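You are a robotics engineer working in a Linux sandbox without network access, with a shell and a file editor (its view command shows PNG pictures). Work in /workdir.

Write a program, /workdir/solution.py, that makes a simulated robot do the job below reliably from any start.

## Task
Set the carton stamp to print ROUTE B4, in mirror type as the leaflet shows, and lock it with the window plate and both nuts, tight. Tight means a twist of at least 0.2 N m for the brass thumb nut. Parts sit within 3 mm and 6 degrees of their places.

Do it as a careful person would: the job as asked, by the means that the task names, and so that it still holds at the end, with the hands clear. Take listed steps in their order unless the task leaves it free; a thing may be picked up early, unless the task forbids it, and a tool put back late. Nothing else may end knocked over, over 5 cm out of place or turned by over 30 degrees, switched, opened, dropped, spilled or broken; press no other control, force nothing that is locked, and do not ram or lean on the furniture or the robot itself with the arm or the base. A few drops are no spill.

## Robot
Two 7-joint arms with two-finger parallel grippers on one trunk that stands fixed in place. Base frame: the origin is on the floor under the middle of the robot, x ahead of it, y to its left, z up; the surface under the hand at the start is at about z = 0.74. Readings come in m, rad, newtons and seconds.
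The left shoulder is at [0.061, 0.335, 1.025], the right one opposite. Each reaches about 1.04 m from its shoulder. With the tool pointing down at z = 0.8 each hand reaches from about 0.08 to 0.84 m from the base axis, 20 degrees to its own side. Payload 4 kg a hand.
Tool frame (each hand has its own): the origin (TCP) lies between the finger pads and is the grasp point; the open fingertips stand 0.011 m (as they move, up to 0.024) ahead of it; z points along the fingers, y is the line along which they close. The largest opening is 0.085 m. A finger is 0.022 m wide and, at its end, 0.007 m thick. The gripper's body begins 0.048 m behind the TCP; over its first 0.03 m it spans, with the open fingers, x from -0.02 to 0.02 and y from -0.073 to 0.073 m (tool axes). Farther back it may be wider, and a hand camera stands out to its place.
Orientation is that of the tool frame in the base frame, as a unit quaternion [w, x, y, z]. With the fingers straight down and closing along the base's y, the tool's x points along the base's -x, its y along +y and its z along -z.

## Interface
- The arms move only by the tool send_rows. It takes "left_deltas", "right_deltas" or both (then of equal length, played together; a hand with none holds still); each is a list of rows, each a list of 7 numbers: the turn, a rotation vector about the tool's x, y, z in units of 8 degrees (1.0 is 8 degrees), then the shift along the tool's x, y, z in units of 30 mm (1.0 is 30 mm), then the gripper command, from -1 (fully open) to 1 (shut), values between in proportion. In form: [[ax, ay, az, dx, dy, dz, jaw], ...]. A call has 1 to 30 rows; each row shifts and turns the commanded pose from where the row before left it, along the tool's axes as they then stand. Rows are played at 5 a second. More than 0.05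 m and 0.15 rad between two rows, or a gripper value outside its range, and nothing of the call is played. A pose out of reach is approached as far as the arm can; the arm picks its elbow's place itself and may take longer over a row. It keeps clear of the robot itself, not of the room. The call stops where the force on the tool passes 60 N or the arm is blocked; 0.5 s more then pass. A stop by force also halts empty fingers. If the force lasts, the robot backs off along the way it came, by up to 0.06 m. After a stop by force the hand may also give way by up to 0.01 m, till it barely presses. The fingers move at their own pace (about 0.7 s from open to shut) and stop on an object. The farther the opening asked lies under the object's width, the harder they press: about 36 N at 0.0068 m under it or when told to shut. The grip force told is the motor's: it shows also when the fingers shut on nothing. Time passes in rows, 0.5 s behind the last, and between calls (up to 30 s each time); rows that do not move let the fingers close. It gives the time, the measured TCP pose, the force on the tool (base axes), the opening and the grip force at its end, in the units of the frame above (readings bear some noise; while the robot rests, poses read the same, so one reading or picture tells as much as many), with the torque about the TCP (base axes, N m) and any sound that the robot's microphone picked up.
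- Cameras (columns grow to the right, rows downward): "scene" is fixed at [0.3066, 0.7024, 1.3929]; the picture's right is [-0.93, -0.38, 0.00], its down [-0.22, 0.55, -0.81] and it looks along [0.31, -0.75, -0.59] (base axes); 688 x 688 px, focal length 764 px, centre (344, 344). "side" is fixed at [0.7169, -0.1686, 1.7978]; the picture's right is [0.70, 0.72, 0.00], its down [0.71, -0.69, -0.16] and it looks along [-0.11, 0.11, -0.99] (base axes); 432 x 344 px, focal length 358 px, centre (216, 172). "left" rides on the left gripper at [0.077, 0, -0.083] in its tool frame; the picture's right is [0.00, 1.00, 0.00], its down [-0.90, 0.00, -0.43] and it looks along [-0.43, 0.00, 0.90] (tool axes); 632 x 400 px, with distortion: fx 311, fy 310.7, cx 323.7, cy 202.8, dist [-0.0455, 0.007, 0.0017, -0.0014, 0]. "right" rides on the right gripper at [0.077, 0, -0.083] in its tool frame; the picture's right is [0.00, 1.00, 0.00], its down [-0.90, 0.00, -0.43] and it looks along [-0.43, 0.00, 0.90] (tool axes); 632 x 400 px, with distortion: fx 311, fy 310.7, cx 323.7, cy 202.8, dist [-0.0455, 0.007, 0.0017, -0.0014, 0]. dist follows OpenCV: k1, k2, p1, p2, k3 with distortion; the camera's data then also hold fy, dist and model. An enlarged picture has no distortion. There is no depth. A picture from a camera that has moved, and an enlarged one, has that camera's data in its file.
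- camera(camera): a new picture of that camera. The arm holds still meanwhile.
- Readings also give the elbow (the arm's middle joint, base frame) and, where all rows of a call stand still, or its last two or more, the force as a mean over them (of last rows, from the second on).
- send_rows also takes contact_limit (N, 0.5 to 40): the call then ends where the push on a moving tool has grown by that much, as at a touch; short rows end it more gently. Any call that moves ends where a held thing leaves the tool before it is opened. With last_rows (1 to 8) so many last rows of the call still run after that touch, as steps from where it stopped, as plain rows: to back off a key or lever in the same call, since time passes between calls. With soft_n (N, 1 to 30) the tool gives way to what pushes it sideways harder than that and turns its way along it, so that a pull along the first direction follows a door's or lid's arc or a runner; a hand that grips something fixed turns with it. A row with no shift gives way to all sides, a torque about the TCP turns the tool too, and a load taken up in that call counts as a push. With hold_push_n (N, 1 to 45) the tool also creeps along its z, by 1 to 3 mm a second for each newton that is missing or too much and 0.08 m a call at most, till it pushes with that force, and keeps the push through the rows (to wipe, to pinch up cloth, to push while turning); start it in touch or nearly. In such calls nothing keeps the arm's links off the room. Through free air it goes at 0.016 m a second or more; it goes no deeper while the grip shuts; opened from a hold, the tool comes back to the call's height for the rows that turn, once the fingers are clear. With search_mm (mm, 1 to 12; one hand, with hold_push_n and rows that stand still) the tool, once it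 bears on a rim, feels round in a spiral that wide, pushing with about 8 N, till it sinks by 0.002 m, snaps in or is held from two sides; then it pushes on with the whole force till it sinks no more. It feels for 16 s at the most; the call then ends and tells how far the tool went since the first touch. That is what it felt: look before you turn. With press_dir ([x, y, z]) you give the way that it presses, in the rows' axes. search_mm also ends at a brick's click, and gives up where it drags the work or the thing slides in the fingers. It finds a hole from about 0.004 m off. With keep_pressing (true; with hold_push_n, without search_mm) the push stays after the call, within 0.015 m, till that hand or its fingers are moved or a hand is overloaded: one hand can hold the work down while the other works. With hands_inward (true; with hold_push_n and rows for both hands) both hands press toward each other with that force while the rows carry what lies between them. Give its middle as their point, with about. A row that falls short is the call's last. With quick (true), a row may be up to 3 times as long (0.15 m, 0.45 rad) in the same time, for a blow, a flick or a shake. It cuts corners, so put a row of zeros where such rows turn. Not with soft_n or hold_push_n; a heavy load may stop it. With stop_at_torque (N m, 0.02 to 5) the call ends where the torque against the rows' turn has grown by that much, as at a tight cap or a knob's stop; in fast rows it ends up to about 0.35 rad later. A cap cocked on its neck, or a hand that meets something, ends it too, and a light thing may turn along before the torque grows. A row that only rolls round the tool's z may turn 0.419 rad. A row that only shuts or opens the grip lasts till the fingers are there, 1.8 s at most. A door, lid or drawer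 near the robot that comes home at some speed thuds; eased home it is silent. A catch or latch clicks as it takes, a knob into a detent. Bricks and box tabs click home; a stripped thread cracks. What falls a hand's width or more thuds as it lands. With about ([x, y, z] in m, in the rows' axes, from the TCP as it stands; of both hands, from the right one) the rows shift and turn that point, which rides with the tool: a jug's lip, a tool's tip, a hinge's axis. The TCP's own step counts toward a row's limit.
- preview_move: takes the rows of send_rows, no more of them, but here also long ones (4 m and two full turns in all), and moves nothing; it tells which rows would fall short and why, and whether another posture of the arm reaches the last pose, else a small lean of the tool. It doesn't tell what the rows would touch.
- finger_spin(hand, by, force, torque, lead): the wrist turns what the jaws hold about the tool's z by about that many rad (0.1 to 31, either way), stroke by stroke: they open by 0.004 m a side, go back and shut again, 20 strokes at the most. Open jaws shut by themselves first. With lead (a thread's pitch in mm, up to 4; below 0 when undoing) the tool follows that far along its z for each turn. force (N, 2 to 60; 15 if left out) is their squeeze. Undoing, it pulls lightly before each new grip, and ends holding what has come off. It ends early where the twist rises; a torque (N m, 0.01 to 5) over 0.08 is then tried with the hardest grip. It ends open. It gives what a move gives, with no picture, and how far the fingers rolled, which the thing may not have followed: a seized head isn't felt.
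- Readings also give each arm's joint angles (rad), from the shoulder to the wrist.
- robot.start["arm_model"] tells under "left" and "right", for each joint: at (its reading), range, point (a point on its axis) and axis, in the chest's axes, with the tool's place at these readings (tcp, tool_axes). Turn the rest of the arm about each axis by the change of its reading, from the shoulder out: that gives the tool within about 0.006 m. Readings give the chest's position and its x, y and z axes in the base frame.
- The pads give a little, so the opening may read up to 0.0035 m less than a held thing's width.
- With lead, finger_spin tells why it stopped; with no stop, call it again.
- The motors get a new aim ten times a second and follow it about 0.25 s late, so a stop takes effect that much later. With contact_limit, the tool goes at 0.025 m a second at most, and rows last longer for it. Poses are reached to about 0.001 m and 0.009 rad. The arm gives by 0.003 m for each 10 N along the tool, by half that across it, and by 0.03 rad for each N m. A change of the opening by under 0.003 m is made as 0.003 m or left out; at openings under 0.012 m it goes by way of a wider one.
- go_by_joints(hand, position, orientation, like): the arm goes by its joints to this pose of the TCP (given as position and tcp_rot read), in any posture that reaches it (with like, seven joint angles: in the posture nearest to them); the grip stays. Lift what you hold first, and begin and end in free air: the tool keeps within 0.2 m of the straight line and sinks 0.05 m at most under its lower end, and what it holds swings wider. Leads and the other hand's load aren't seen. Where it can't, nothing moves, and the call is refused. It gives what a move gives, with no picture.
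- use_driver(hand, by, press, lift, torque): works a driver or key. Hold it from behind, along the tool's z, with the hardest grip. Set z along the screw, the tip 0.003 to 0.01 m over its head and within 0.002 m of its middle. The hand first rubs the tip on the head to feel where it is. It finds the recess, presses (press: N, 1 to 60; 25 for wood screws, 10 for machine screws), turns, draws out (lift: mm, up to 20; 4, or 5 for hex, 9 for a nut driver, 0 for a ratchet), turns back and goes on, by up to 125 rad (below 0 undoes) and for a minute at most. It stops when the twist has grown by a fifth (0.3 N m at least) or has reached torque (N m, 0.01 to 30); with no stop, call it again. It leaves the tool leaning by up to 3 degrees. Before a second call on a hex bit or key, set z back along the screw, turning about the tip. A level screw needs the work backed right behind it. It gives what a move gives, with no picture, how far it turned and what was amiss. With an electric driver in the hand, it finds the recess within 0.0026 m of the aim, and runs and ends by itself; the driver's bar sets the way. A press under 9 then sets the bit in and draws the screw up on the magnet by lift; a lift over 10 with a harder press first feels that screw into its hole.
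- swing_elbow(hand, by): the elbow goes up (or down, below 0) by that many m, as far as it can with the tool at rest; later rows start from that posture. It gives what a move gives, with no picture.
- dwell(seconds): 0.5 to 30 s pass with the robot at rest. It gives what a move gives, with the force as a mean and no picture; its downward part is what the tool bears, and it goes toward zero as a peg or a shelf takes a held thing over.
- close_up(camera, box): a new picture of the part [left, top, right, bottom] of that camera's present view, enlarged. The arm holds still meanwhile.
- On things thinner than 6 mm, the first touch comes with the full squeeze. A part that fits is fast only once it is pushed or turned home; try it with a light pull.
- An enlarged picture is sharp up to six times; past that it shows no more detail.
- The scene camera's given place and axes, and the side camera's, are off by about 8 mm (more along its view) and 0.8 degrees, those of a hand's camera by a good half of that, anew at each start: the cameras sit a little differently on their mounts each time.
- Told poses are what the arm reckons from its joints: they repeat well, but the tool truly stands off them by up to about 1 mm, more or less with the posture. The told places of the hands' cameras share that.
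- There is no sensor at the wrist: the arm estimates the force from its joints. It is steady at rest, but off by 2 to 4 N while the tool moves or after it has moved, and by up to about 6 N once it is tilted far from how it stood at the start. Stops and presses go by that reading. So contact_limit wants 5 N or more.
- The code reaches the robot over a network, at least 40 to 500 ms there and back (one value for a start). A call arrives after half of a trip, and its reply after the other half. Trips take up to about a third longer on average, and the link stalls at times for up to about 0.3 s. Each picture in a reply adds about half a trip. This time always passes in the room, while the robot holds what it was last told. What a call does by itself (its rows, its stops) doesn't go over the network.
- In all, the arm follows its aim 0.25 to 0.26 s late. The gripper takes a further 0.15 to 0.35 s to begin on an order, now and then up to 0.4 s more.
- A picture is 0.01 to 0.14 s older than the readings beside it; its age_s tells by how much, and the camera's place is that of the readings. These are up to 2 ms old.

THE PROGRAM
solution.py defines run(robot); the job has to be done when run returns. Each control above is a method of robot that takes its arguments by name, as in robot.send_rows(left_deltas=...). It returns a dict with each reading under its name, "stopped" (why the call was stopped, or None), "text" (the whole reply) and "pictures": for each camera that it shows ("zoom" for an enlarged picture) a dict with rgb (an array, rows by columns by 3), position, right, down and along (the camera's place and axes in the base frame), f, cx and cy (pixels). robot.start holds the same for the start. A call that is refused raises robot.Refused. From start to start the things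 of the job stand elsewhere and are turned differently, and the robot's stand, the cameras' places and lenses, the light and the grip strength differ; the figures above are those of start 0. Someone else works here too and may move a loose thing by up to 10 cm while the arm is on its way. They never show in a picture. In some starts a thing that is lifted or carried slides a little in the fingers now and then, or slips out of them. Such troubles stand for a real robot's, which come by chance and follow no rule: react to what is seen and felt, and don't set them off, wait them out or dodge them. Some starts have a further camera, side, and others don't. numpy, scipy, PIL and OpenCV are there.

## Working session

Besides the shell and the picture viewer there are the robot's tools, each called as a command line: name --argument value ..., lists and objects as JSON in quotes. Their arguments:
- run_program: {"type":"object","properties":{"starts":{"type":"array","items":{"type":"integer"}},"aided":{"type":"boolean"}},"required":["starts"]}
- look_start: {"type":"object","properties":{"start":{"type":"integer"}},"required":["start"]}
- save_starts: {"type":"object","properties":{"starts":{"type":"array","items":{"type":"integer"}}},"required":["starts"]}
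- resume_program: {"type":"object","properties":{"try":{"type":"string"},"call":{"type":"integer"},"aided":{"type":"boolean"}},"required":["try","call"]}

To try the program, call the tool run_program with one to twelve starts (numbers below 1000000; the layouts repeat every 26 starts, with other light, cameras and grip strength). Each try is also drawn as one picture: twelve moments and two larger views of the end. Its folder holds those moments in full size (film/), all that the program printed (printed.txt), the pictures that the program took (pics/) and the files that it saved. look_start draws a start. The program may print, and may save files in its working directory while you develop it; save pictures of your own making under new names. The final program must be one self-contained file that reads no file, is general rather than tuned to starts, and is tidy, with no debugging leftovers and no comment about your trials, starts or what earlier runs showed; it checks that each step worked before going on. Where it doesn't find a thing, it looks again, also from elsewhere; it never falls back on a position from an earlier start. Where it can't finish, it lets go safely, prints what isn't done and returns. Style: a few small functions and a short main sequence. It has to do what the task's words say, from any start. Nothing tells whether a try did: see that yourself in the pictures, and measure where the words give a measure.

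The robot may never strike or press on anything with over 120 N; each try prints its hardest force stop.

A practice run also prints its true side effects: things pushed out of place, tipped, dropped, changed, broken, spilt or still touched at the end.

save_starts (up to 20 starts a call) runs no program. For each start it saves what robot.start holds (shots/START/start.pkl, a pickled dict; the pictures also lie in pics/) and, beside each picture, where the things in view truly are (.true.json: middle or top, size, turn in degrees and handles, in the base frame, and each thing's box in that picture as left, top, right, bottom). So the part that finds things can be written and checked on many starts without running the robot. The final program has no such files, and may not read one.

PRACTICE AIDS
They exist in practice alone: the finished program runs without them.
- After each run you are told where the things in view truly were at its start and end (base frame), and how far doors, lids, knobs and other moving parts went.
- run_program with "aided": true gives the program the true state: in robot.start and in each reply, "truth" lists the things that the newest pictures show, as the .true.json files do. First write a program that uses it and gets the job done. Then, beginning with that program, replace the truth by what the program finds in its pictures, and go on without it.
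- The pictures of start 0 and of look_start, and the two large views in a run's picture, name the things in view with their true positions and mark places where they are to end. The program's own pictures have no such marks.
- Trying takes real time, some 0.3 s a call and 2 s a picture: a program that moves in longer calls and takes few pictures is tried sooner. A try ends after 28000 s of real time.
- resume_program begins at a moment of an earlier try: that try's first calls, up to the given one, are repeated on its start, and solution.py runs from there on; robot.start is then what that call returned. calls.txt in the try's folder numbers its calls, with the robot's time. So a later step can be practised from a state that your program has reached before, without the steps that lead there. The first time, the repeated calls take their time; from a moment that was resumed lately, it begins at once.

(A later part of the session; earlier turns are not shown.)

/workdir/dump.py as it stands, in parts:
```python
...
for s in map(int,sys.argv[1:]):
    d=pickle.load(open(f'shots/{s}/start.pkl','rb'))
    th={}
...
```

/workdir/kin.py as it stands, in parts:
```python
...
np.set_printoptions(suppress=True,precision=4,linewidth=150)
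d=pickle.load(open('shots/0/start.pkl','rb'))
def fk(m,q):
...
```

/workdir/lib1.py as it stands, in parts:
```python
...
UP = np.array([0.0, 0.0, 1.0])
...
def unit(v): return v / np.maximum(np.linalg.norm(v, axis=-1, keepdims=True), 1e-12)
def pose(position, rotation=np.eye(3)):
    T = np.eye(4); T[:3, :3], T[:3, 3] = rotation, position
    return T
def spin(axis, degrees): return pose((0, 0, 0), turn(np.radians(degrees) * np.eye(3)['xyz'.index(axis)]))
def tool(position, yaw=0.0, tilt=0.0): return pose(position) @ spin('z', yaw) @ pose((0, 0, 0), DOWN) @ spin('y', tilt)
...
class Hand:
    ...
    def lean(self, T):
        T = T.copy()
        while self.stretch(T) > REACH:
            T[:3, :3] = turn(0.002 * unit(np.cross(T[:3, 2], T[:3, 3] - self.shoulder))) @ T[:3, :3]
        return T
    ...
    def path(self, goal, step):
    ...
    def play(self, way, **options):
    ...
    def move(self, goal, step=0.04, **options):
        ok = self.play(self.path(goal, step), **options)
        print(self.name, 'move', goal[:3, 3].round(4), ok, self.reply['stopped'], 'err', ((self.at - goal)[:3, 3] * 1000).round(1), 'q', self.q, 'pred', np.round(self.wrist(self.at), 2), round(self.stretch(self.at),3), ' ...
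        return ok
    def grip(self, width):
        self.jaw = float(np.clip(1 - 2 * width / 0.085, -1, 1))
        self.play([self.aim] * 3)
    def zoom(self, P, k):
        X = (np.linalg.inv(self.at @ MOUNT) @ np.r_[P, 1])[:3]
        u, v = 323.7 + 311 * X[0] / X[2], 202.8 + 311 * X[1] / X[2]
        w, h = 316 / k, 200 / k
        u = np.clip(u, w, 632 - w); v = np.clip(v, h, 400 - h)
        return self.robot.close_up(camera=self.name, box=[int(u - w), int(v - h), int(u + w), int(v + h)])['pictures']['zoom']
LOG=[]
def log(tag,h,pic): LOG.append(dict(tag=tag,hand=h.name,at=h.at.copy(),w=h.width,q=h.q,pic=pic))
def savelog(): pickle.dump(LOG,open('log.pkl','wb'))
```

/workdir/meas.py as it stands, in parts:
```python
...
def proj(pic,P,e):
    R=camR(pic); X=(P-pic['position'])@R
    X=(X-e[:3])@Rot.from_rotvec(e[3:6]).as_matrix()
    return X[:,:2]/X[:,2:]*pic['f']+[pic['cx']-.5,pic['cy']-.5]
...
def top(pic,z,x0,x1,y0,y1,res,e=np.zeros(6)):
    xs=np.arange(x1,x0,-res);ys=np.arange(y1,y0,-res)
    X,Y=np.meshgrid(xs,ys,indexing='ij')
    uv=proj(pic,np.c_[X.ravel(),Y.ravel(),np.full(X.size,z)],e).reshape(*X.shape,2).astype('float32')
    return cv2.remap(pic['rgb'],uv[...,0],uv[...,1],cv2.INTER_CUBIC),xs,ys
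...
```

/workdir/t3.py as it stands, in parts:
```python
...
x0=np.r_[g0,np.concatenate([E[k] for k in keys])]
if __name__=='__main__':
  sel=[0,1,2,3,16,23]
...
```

View /workdir/m.png

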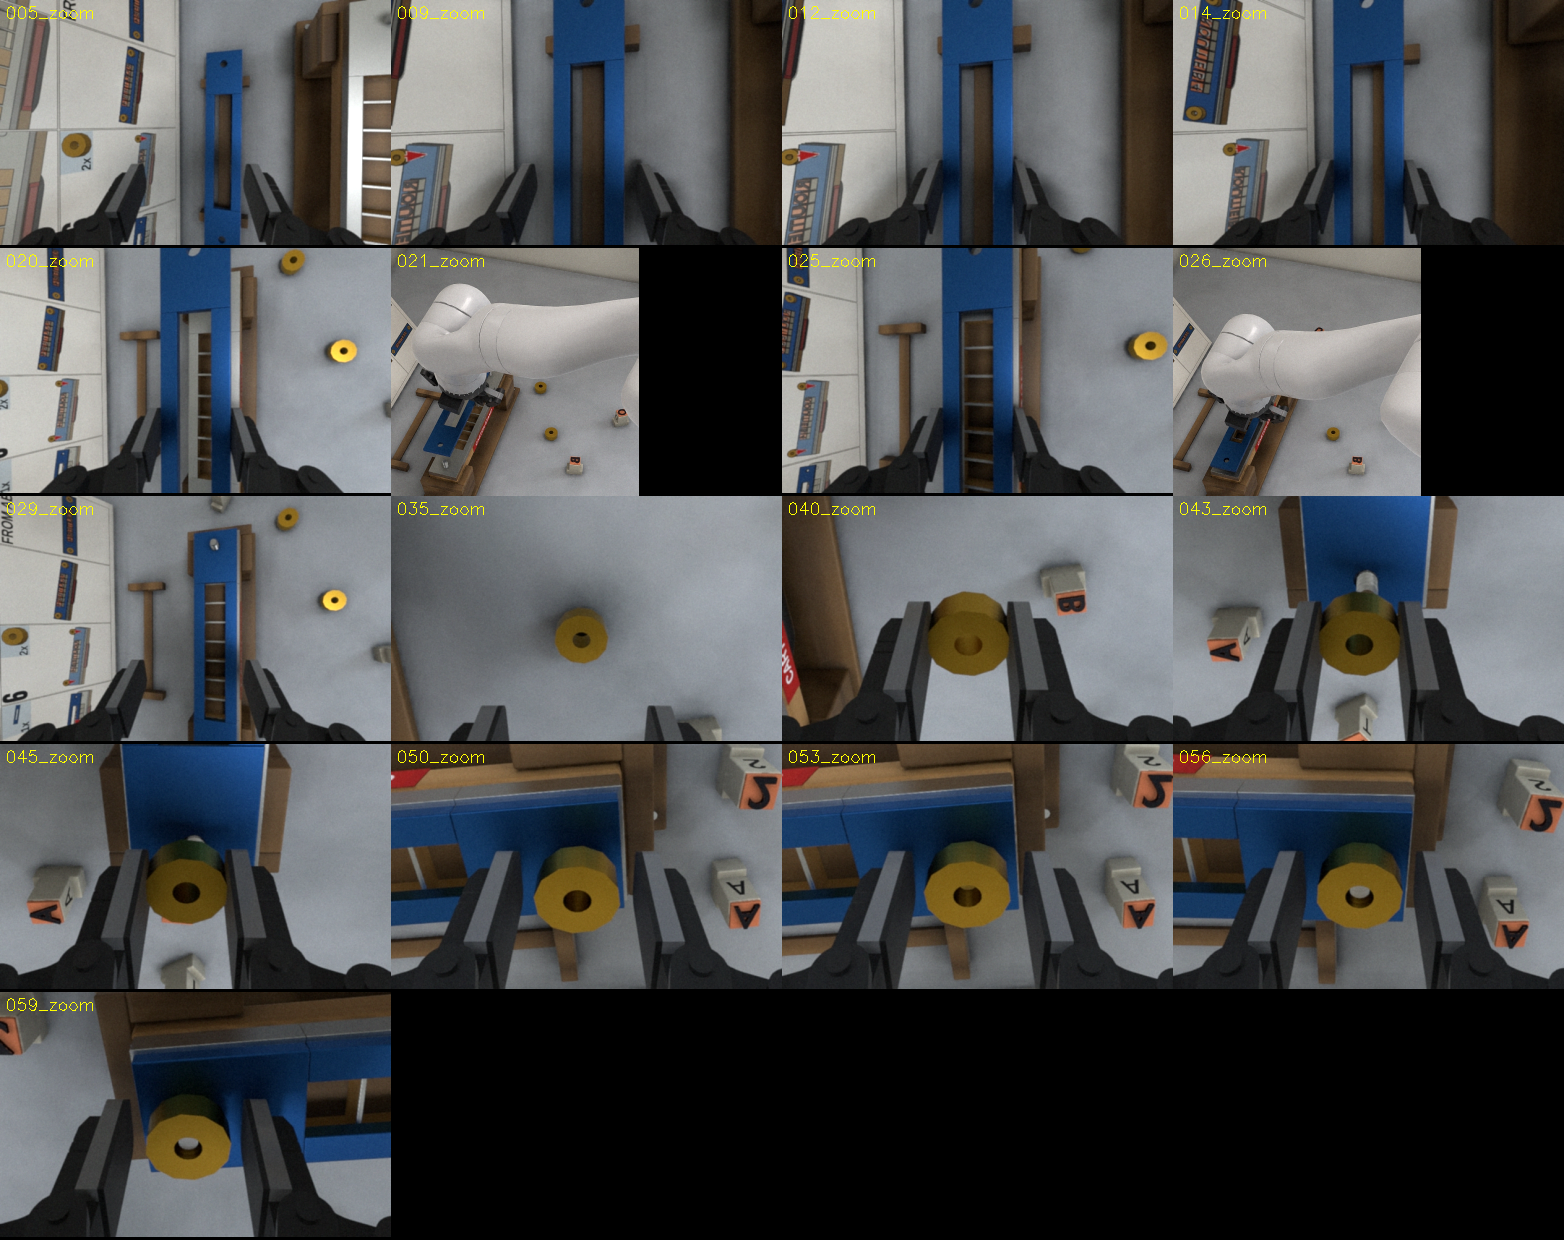

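```bash
cd /workdir && cat > body.py <<'EOF'
def szoom(robot,P,half):
    c=robot.start['pictures']['scene']; X=(np.array(P)-c['position'])@np.c_[c['right'],c['down'],c['along']]
    u,v=X[:2]/X[2]*c['f']+344; r=half/X[2]*c['f']
    return robot.close_up(camera='scene',box=[int(max(u-r,0)),int(max(v-r,0)),int(min(u+r,688)),int(min(v+r,688))])['pictures']['zoom']
def run(robot):
    Hand.move=lambda self,goal,step=0.04,**o: self.play(self.path(goal,step),**o)
    L,R=Hand(robot,'left'),Hand(robot,'right')
    tr={t['name']:t for t in robot.start['truth']}
    S=np.array(tr['carton stamp']['centre']); S[2]=0.824
    L.move(tool((0.25,0.40,1.0),90))
    c=np.array(robot.start['pictures']['scene']['position'])
    P=np.array([0.52,-0.2,0.95]); d=unit(P+(0,0,0.05)-c)
    y=unit(np.cross(d,UP)); z=np.cross(d,y); z*=-np.sign(z[2]); 
    G=pose(P,np.c_[np.cross(y,z),y,z]); print(G)
    h=R
    h.move(G)
    for w in (0.085,0.045,0.03):
        h.grip(w); log('g',h,szoom(robot,P-0.04*z,0.09))
    h.move(G@spin('z',90)); log('g',h,szoom(robot,P-0.1*z,0.15)); print(h.q)
    h.move(G@spin('z',-90)); log('g',h,szoom(robot,P-0.1*z,0.15)); print(h.q)
    h.grip(0.085)
    h.move(tool(S+(-0.1,-0.22,0.05),-270,-10)); log('s',h,h.zoom(S+(0,-0.12,-0.04),1.5))
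    h.move(tool(S+(0.0,-0.20,0.05),-270,-10)); log('s',h,h.zoom(S+(0,-0.12,-0.04),1.5))
    h.move(tool(S+(0.06,-0.08,0.08),-180,20)); log('s',h,h.zoom(S+(0,-0.12,-0.04),1))
    h.move(tool(S+(-0.08,-0.08,0.03),0,-10)); log('s',h,h.zoom(S+(0,-0.12,-0.04),1))
    savelog()
EOF
cat lib1.py body.py > solution.py
```

```text
(no output)
```

run_program --starts '[0]' --aided true

```text
start 0: the program ran to its end; ended at 47 s after 22 calls; force stops 0; side effects: none; picture: runs/011_start0/film.png
truly, at the start (base frame, m): letter r block middle [0.757, 0.256, 0.758], turned 67.0 degrees; letter o block middle [0.566, -0.081, 0.758], turned -172.0 degrees; letter u block middle [0.575, -0.205, 0.758], turned -36.0 degrees; letter t block middle [0.505, 0.314, 0.758], turned 169.0 degrees; letter e block middle [0.798, -0.314, 0.758], turned 180.0 degrees; letter b block middle [0.571, 0.135, 0.758], turned 108.0 degrees; figure four block middle [0.546, -0.016, 0.758], turned -115.0 degrees; window plate middle [0.795, -0.03, 0.757], turned -90.0 degrees; brass thumb nut middle [0.496, 0.164, 0.746], turned -94.0 degrees; brass thumb nut middle [0.499, -0.194, 0.746], turned 141.0 degrees; figure seven block middle [0.635, -0.29, 0.758], turned -95.0 degrees; carton stamp middle [0.665, -0.03, 0.795], turned -90.0 degrees; figure two block middle [0.675, 0.17, 0.758], turned -96.0 degrees
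truly, at the end (base frame, m): letter r block middle [0.757, 0.256, 0.758], turned 67.0 degrees; letter o block middle [0.566, -0.081, 0.758], turned -172.0 degrees; letter u block middle [0.575, -0.205, 0.758], turned -36.0 degrees; letter t block middle [0.505, 0.314, 0.758], turned 169.0 degrees; letter e block middle [0.798, -0.314, 0.758], turned 180.0 degrees; letter b block middle [0.571, 0.135, 0.758], turned 108.0 degrees; figure four block middle [0.546, -0.016, 0.758], turned -115.0 degrees; window plate middle [0.795, -0.03, 0.757], turned -90.0 degrees; brass thumb nut middle [0.496, 0.164, 0.746], turned -94.0 degrees; brass thumb nut middle [0.499, -0.194, 0.746], turned 141.0 degrees; carton stamp middle [0.665, -0.03, 0.795], turned -90.0 degrees; figure seven block middle [0.635, -0.29, 0.758], turned -95.0 degrees; figure two block middle [0.675, 0.17, 0.758], turned -96.0 degrees; letter a block middle [0.755, 0.17, 0.758], turned -88.0 degrees; leaflet middle [0.97, -0.057, 0.873], turned -90.0 degrees; black thumb nut middle [0.575, 0.482, 0.746], turned 90.0 degrees
[[ 0.21189708 -0.97315915 -0.08978252  0.52      ]
 [-0.89604461 -0.23013316  0.3796614  -0.2       ]
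 [-0.3901329   0.         -0.92075856  0.95      ]
 [ 0.          0.          0.          1.        ]]
[ 0.204  0.534  0.279  1.553 -0.553  1.243 -2.639]
[-0.272  0.579 -0.469  1.536 -0.166  1.121  0.175]
```

```bash
cd /workdir && cat > t6.py <<'EOF'
from meas import *
L=pickle.load(open('runs/011_start0/log.pkl','rb'))
def plane(pic,T,ax,u0,u1,z0,z1,res):
    us=np.arange(u0,u1,res);zs=np.arange(z0,z1,res);U,Z=np.meshgrid(us,zs)
    P=np.zeros((U.size,3));P[:,ax]=U.ravel();P[:,2]=Z.ravel()
    uv=proj(pic,P@T[:3,:3].T+T[:3,3],np.zeros(6)).reshape(*U.shape,2).astype('float32')
    im=cv2.remap(pic['rgb'],uv[...,0],uv[...,1],cv2.INTER_CUBIC)[...,::-1]
    im=(255*np.clip(im/150,0,1)**0.6).astype('uint8').copy()
    for u in np.arange(np.ceil(u0/0.02)*0.02,u1,0.02):
        c=int((u-u0)/res);im[::4,c]=(0,255,0);cv2.putText(im,f'{u*1000:.0f}',(c-10,10),0,0.35,(0,0,255),1)
    for z in np.arange(np.ceil(z0/0.02)*0.02,z1,0.02):
        r=int((z-z0)/res);im[r,::4]=(0,255,0);cv2.putText(im,f'{z*1000:.0f}',(0,r),0,0.35,(0,0,255),1)
    return im
a=np.hstack([plane(l['pic'],l['at'],1,-0.085,0.085,-0.12,0.04,0.00034) for l in L[:3]])
b=np.hstack([plane(l['pic'],l['at'],0,-0.14,0.14,-0.25,0.04,0.0005) for l in L[3:5]])
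W=max(a.shape[1],b.shape[1]);pad=lambda x:np.pad(x,((0,0),(0,W-x.shape[1]),(0,0)))
cv2.imwrite('m.png',np.vstack([pad(a),pad(b)]))
EOF
python t6.py
```

```text
Traceback (most recent call last):
  File "/workdir/t6.py", line 15, in <module>
    b=np.hstack([plane(l['pic'],l['at'],0,-0.14,0.14,-0.25,0.04,0.0005) for l in L[3:5]])
                 ~~~~~^^^^^^^^^^^^^^^^^^^^^^^^^^^^^^^^^^^^^^^^^^^^^^^^^
  File "/workdir/t6.py", line 10, in plane
    c=int((u-u0)/res);im[::4,c]=(0,255,0);cv2.putText(im,f'{u*1000:.0f}',(c-10,10),0,0.35,(0,0,255),1)
                      ~~^^^^^^^
IndexError: index 560 is out of bounds for axis 1 with size 560
```

View /workdir/m.png

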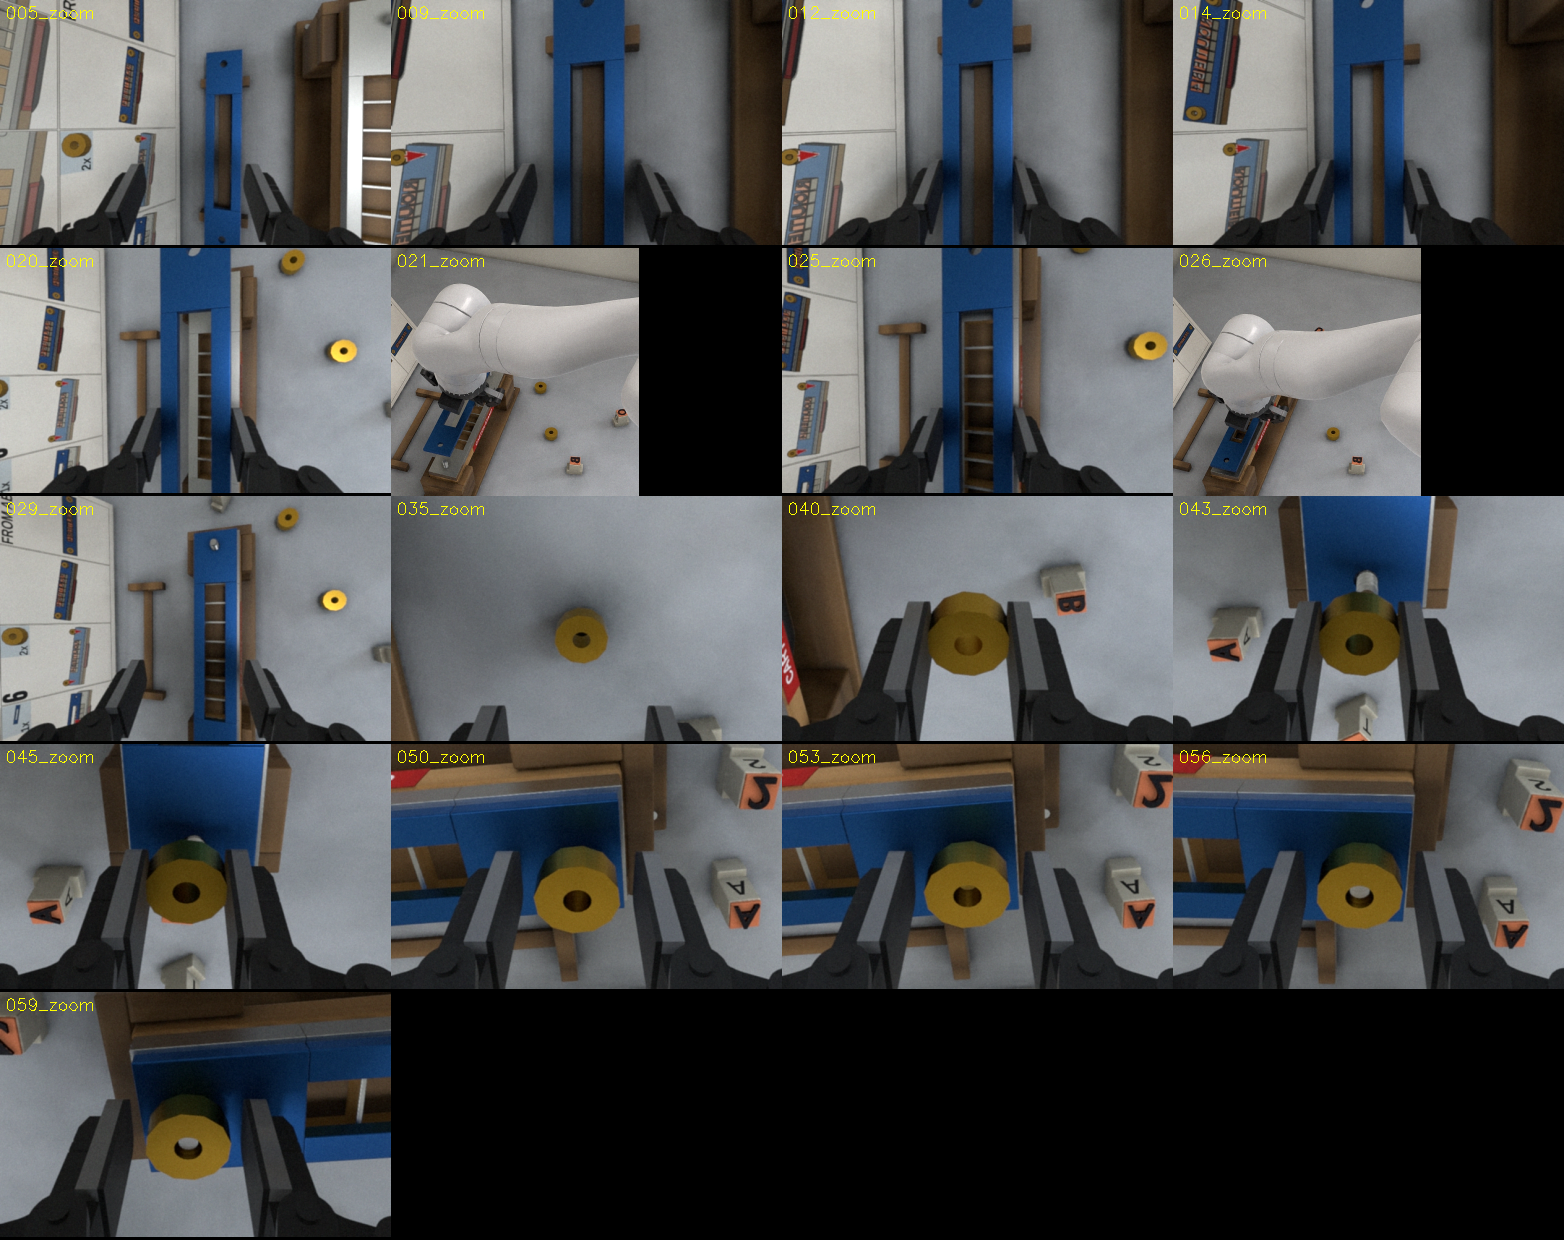

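```bash
cd /workdir && sed -i 's/,u1,0.02)/,u1-0.002,0.02)/; s/,z1,0.02)/,z1-0.002,0.02)/' t6.py && python t6.py && echo ok
```

```text
ok
```

View /workdir/m.png

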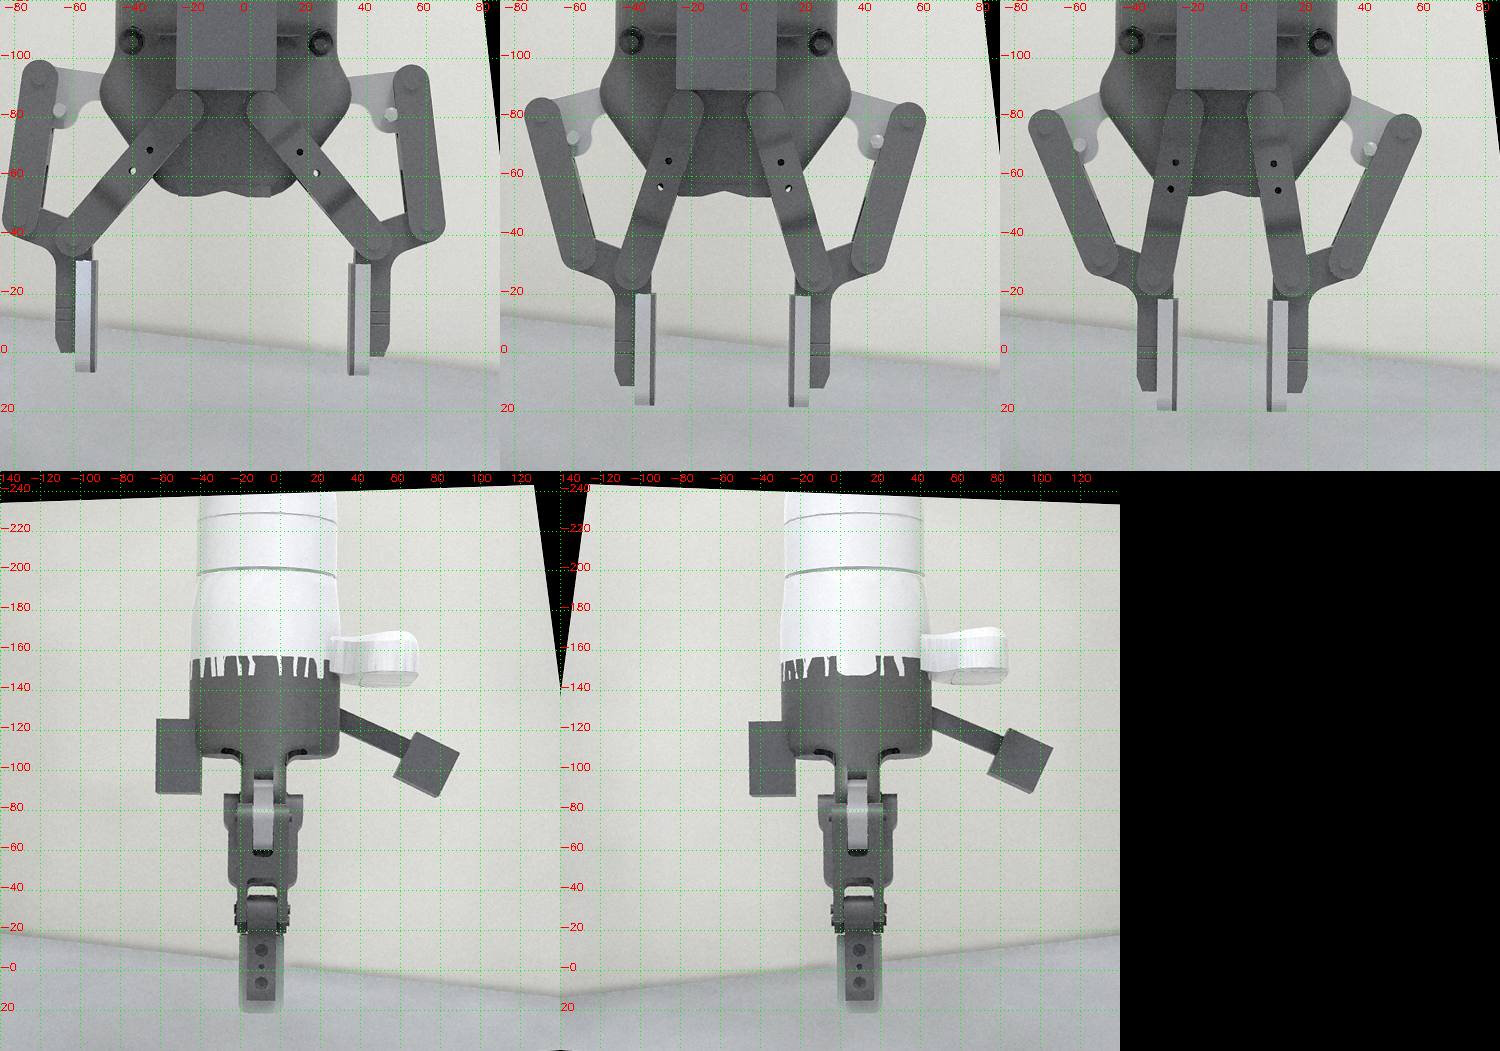

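```bash
cd /workdir && cat > t7.py <<'EOF'
from meas import *
L=pickle.load(open('runs/011_start0/log.pkl','rb'))[5:]
e=pickle.load(open('E.pkl','rb'))[0,'right']
S=np.array([0.665,-0.03,0.74])
def box(x,y0,y1,z0,z1):
    c=np.array([[a,b,d] for a in(-x,x) for b in (y0,y1) for d in (z0,z1)])/1000
    return [(c[i],c[j]) for i in range(8) for j in range(i) if bin(i^j).count('1')==1]
B=[(box(26,-130,130,62,84),(0,255,0)),(box(35,-135,-90,9,70),(0,0,255)),(box(40,-150,150,0,9),(255,0,0))]
ims=[]
for l in L:
    p=l['pic'];k=1.25
    im=cv2.resize((255*np.clip(p['rgb'][:396,:,::-1]/170,0,1)**0.7).astype('uint8'),None,fx=k,fy=k,interpolation=cv2.INTER_CUBIC)
    for b,col in B:
        for a,c in b:
            for u in proj(p,S+a+(c-a)*np.linspace(0,1,25)[:,None],e): cv2.circle(im,tuple(int(v) for v in (u+.5)*k),1,col,-1)
    ims.append(im)
cv2.imwrite('m.png',np.vstack([np.hstack(ims[:2]),np.hstack(ims[2:])]))
EOF
python t7.py
```

```text
(no output)
```

View /workdir/m.png

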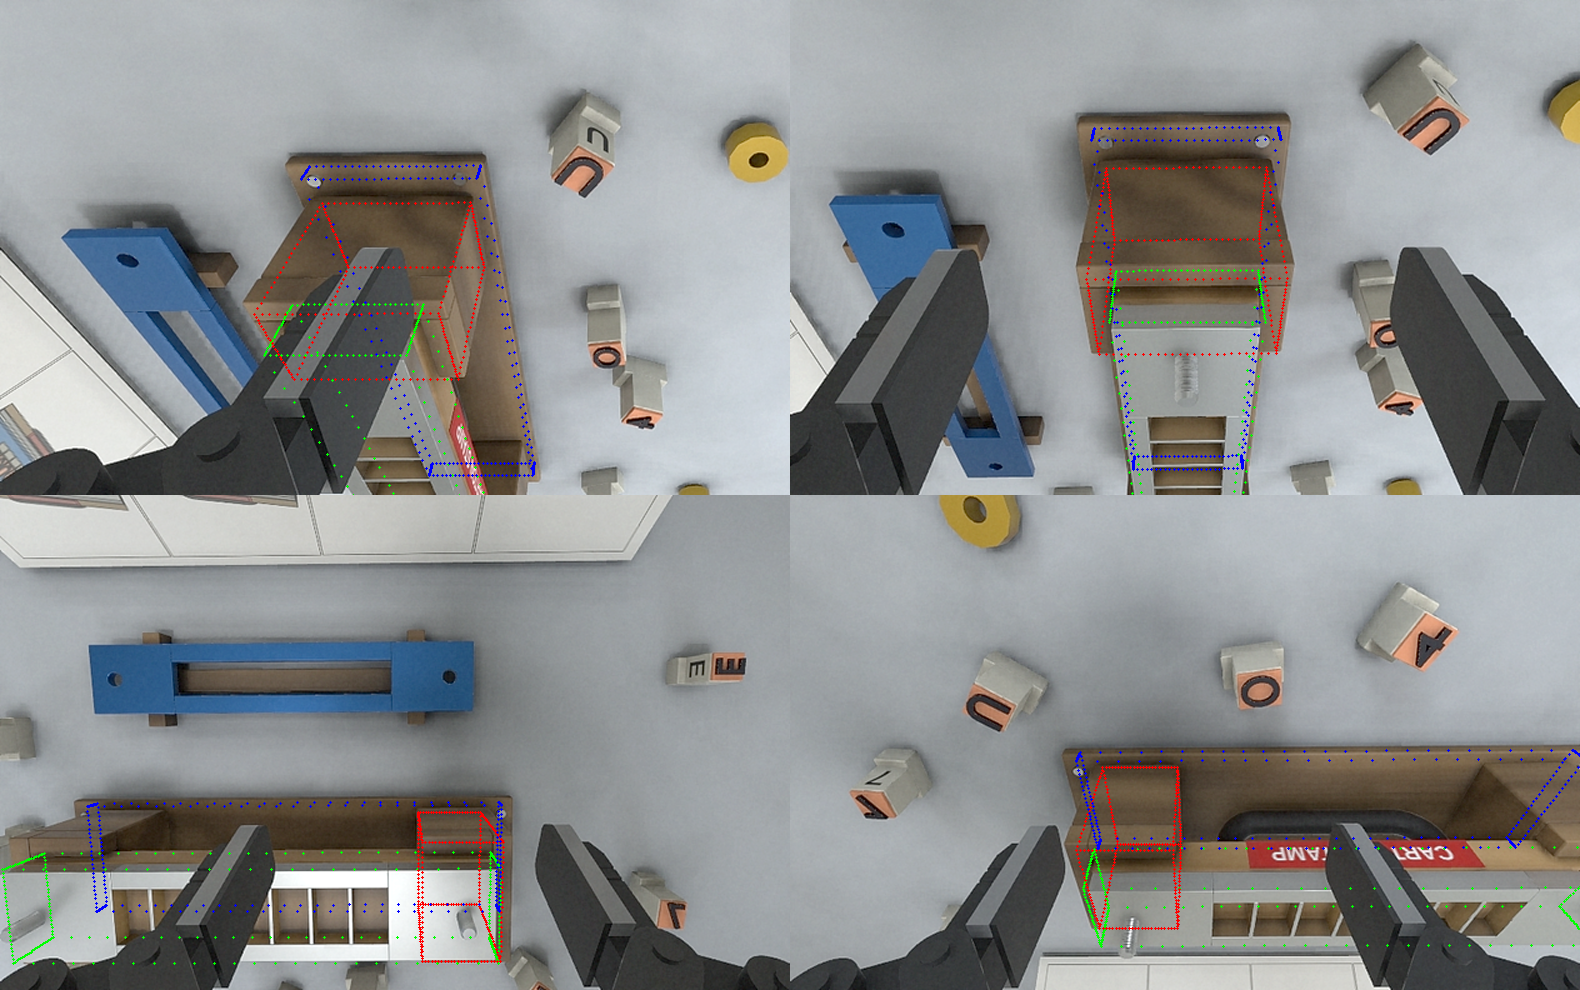

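```bash
cd /workdir && cat > lay.py <<'EOF'
import json,glob,numpy as np
def layout(s):
    th={}
    for f in sorted(glob.glob(f'/workdir/shots/{s}/pics/*.true.json')):
        for t in json.load(open(f))['things']: th[(t['name'],tuple(t['centre']))]=t
    return list(th.values())
if __name__=='__main__':
    import cv2
    from meas import *
    d=pickle.load(open('shots/0/start.pkl','rb'))
    im,xs,ys=top(d['pictures']['side'],0.75,0.665-0.35,0.665+0.40,-0.03-0.5,-0.03+0.7,0.001)
    im=np.ascontiguousarray(im[...,::-1])
    for s in range(26):
        L=layout(s); S=np.array([t for t in L if t['name']=='carton stamp'][0]['centre'])
        for t in L:
            if t['name'] in('carton stamp','window plate') or 'seven' in t['name'] or 'two' in t['name'] or ' a ' in t['name']: continue
            r=np.array(t['centre'])-S; c=(int((0.7-r[1])*1000),int((0.4-r[0])*1000))
            cv2.circle(im,c,3,(0,0,255) if 'nut' not in t['name'] else (0,255,255),-1)
            if r[1]>0.27 or r[0]>0.15: cv2.putText(im,str(s),c,0,0.4,(255,0,0),1)
    cv2.imwrite('m.png',im)
EOF
python lay.py
```

```text
(no output)
```

View /workdir/m.png

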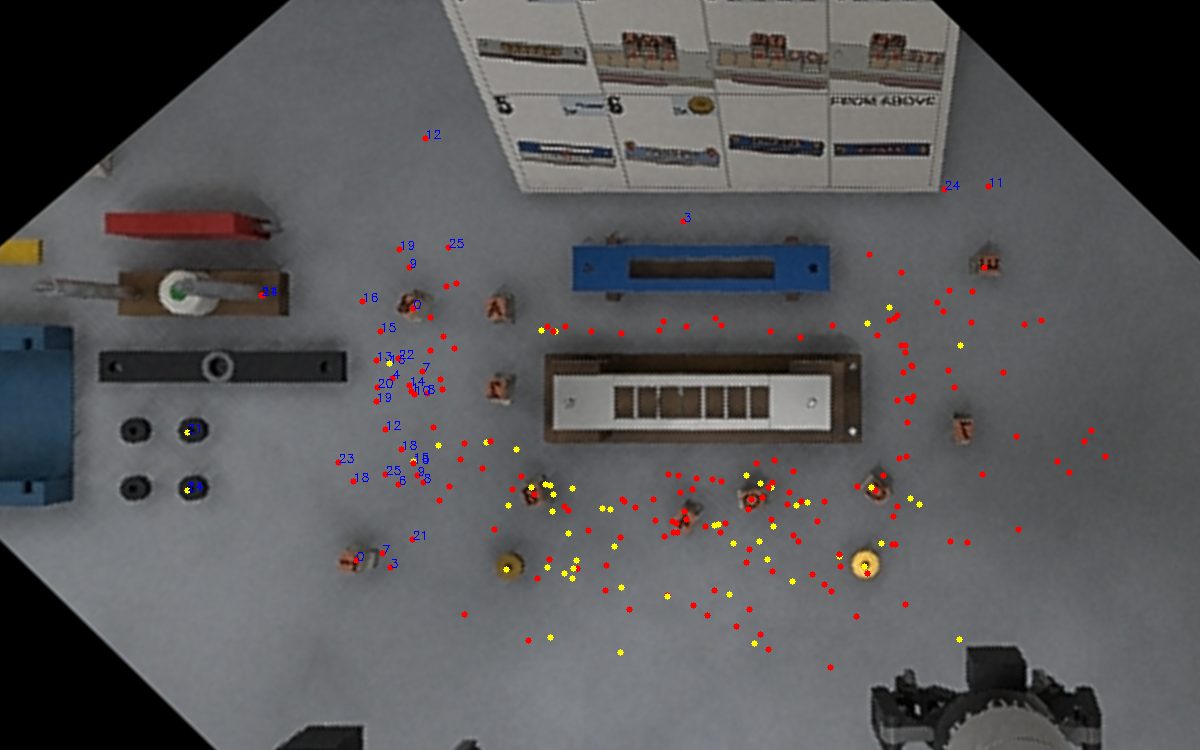

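```bash
cd /workdir && cat > t8.py <<'EOF'
from lay import *
from meas import *
ims=[]
for s in (1,3,7,11,12,13,15,16,19,23,24,25):
    d=pickle.load(open(f'shots/{s}/start.pkl','rb'))
    L=layout(s); S=np.array([t for t in L if t['name']=='carton stamp'][0]['centre'])
    p=d['pictures'].get('side',d['pictures']['scene'])
    im,xs,ys=top(p,0.745,S[0]-0.15,S[0]+0.35,S[1]-0.35,S[1]+0.6,0.0018)
    im=np.ascontiguousarray(np.clip(im[...,::-1]*1.3,0,255).astype('uint8'))[:277,:527]
    cv2.putText(im,f"{s} {S[:2]} {'side' in d['pictures']}",(5,270),0,0.5,(0,255,255),1)
    im[int((0.35-0.215)/0.0018),::3]=(0,255,0); im[::3,int((0.6-0.35)/0.0018)]=(0,255,0)
    ims.append(im)
cv2.imwrite('m.png',np.vstack([np.hstack(ims[i:i+3]) for i in range(0,12,3)]))
EOF
python t8.py
```

```text
(no output)
```

View /workdir/m.png

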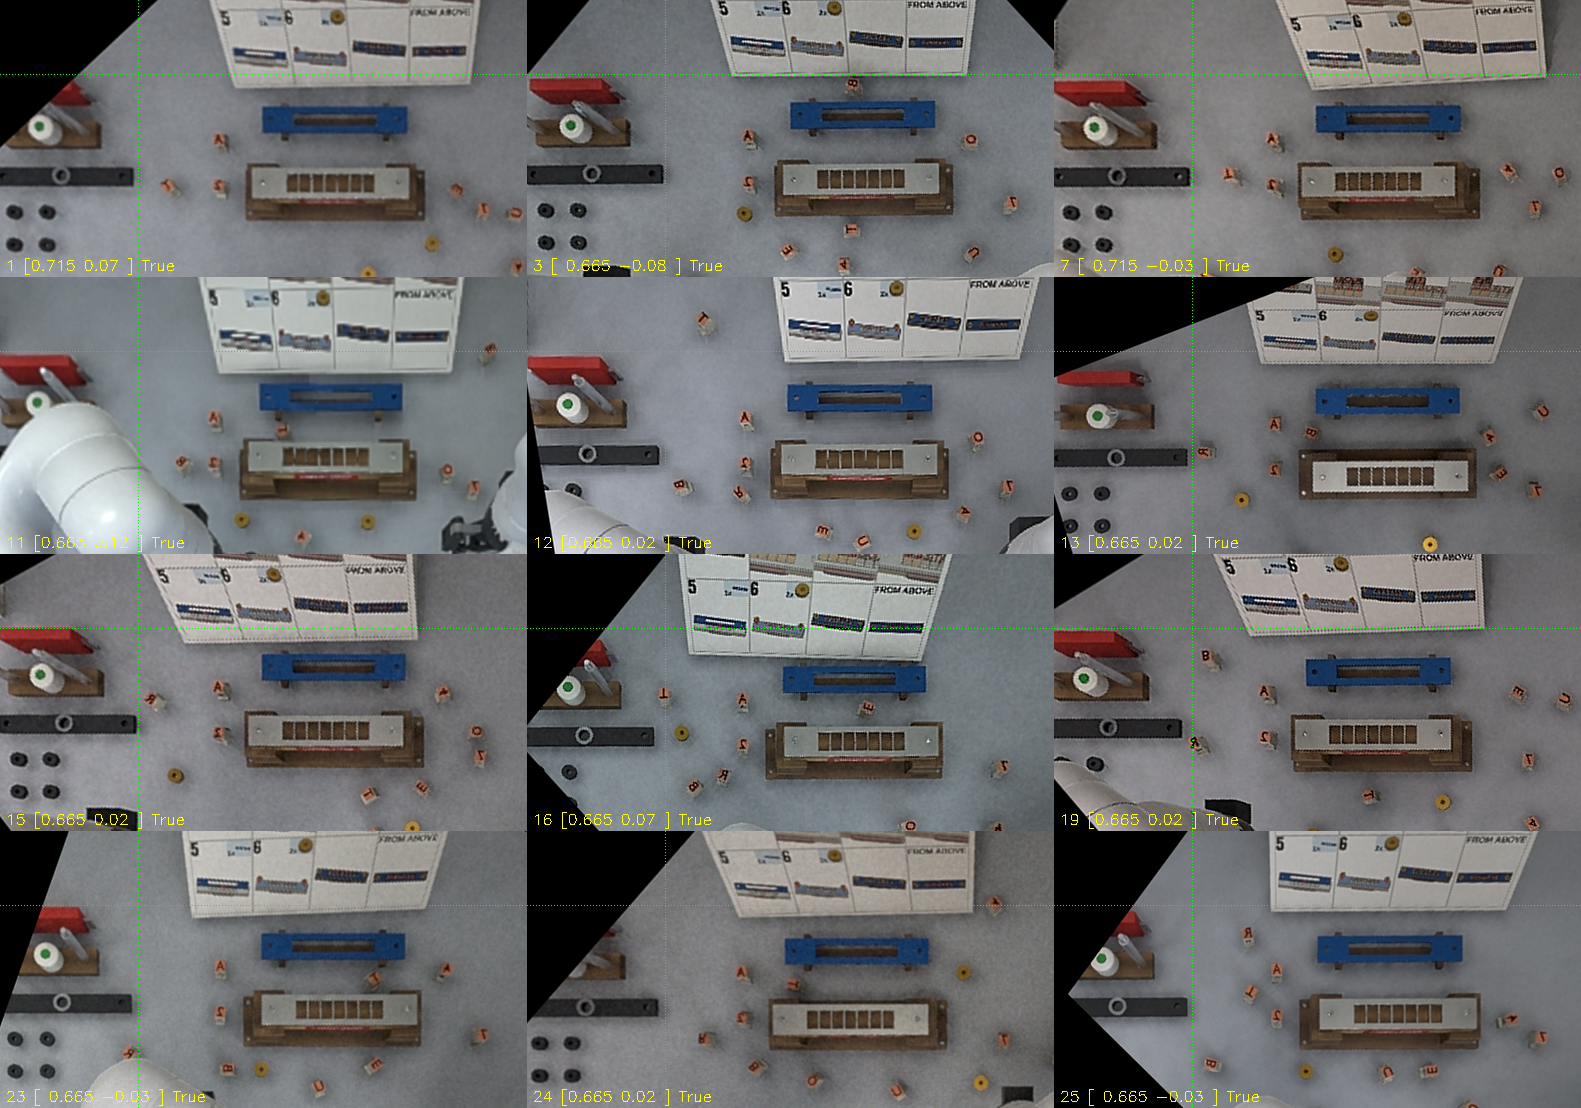

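```bash
cd /workdir && cat > body.py <<'EOF'
def run(robot):
    Hand.move=lambda self,goal,step=0.04,**o: self.play(self.path(goal,step)+[self.lean(goal)]*2,**o)
    H=[Hand(robot,'left'),Hand(robot,'right')]
    tr={(t['name'],tuple(t['centre'])):t for t in robot.start['truth']}
    S=[np.array(t['centre']) for t in tr.values() if t['name']=='carton stamp'][0]; S[2]=0.824
    for h in H: h.move(tool((0.35,0.40*h.side,1.05),90*h.side))
    for h in H:
        h.move(tool((0.67,0.19*h.side,1.06),180*h.side,25))
        r=robot.close_up(camera=h.name,box=[0,0,632,400]); log('survey',h,r['pictures']['zoom'])
        for t in r['truth']: tr[t['name'],tuple(t['centre'])]=t
        mine=[t for t in tr.values() if ('block' in t['name'] or 'brass' in t['name']) and t['centre'][1]*h.side>-0.02]
        for t in mine:
            log('zoom',h,h.zoom(np.array(t['centre']),6)); LOG[-1]['thing']=t
        for yaw,tilt,d in [(270,0,(0,0.02,0.07)),(180,20,(0,0.02,0.16)),(90,0,(0,0.01,0.06)),(90,-15,(-0.01,0,0.15)),(20,0,(-0.02,0.02,0.08))]:
            h.move(tool(S+np.array(d)*(1,h.side,1),yaw*h.side,tilt))
            log('stamp',h,h.zoom(S,1.5 if d[2]<0.1 else 2))
        h.grip(0.04)
        for t in [t for t in mine if t['centre'][0]<0.76][:3]:
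            h.move(pose((0,0,0.98-h.aim[2,3]))@h.aim)
            p=np.array(t['centre']); yaw=(t['yaw']*h.side-40)%180+40
            h.move(tool((p[0],p[1],0.98),yaw*h.side)); h.move(tool((p[0],p[1],0.87),yaw*h.side))
            log('hover',h,h.zoom(p,1)); LOG[-1]['thing']=t
            log('hoverzoom',h,h.zoom(p,4)); LOG[-1]['thing']=t
        h.grip(0.085)
        h.move(pose((0,0,0.98-h.aim[2,3]))@h.aim)
        h.move(tool((0.35,0.40*h.side,1.05),90*h.side))
    LOG.append(dict(tag='S',S=S,truth=list(tr.values()),hand=None))
    savelog()
EOF
cat lib1.py body.py > solution.py
```

```text
(no output)
```

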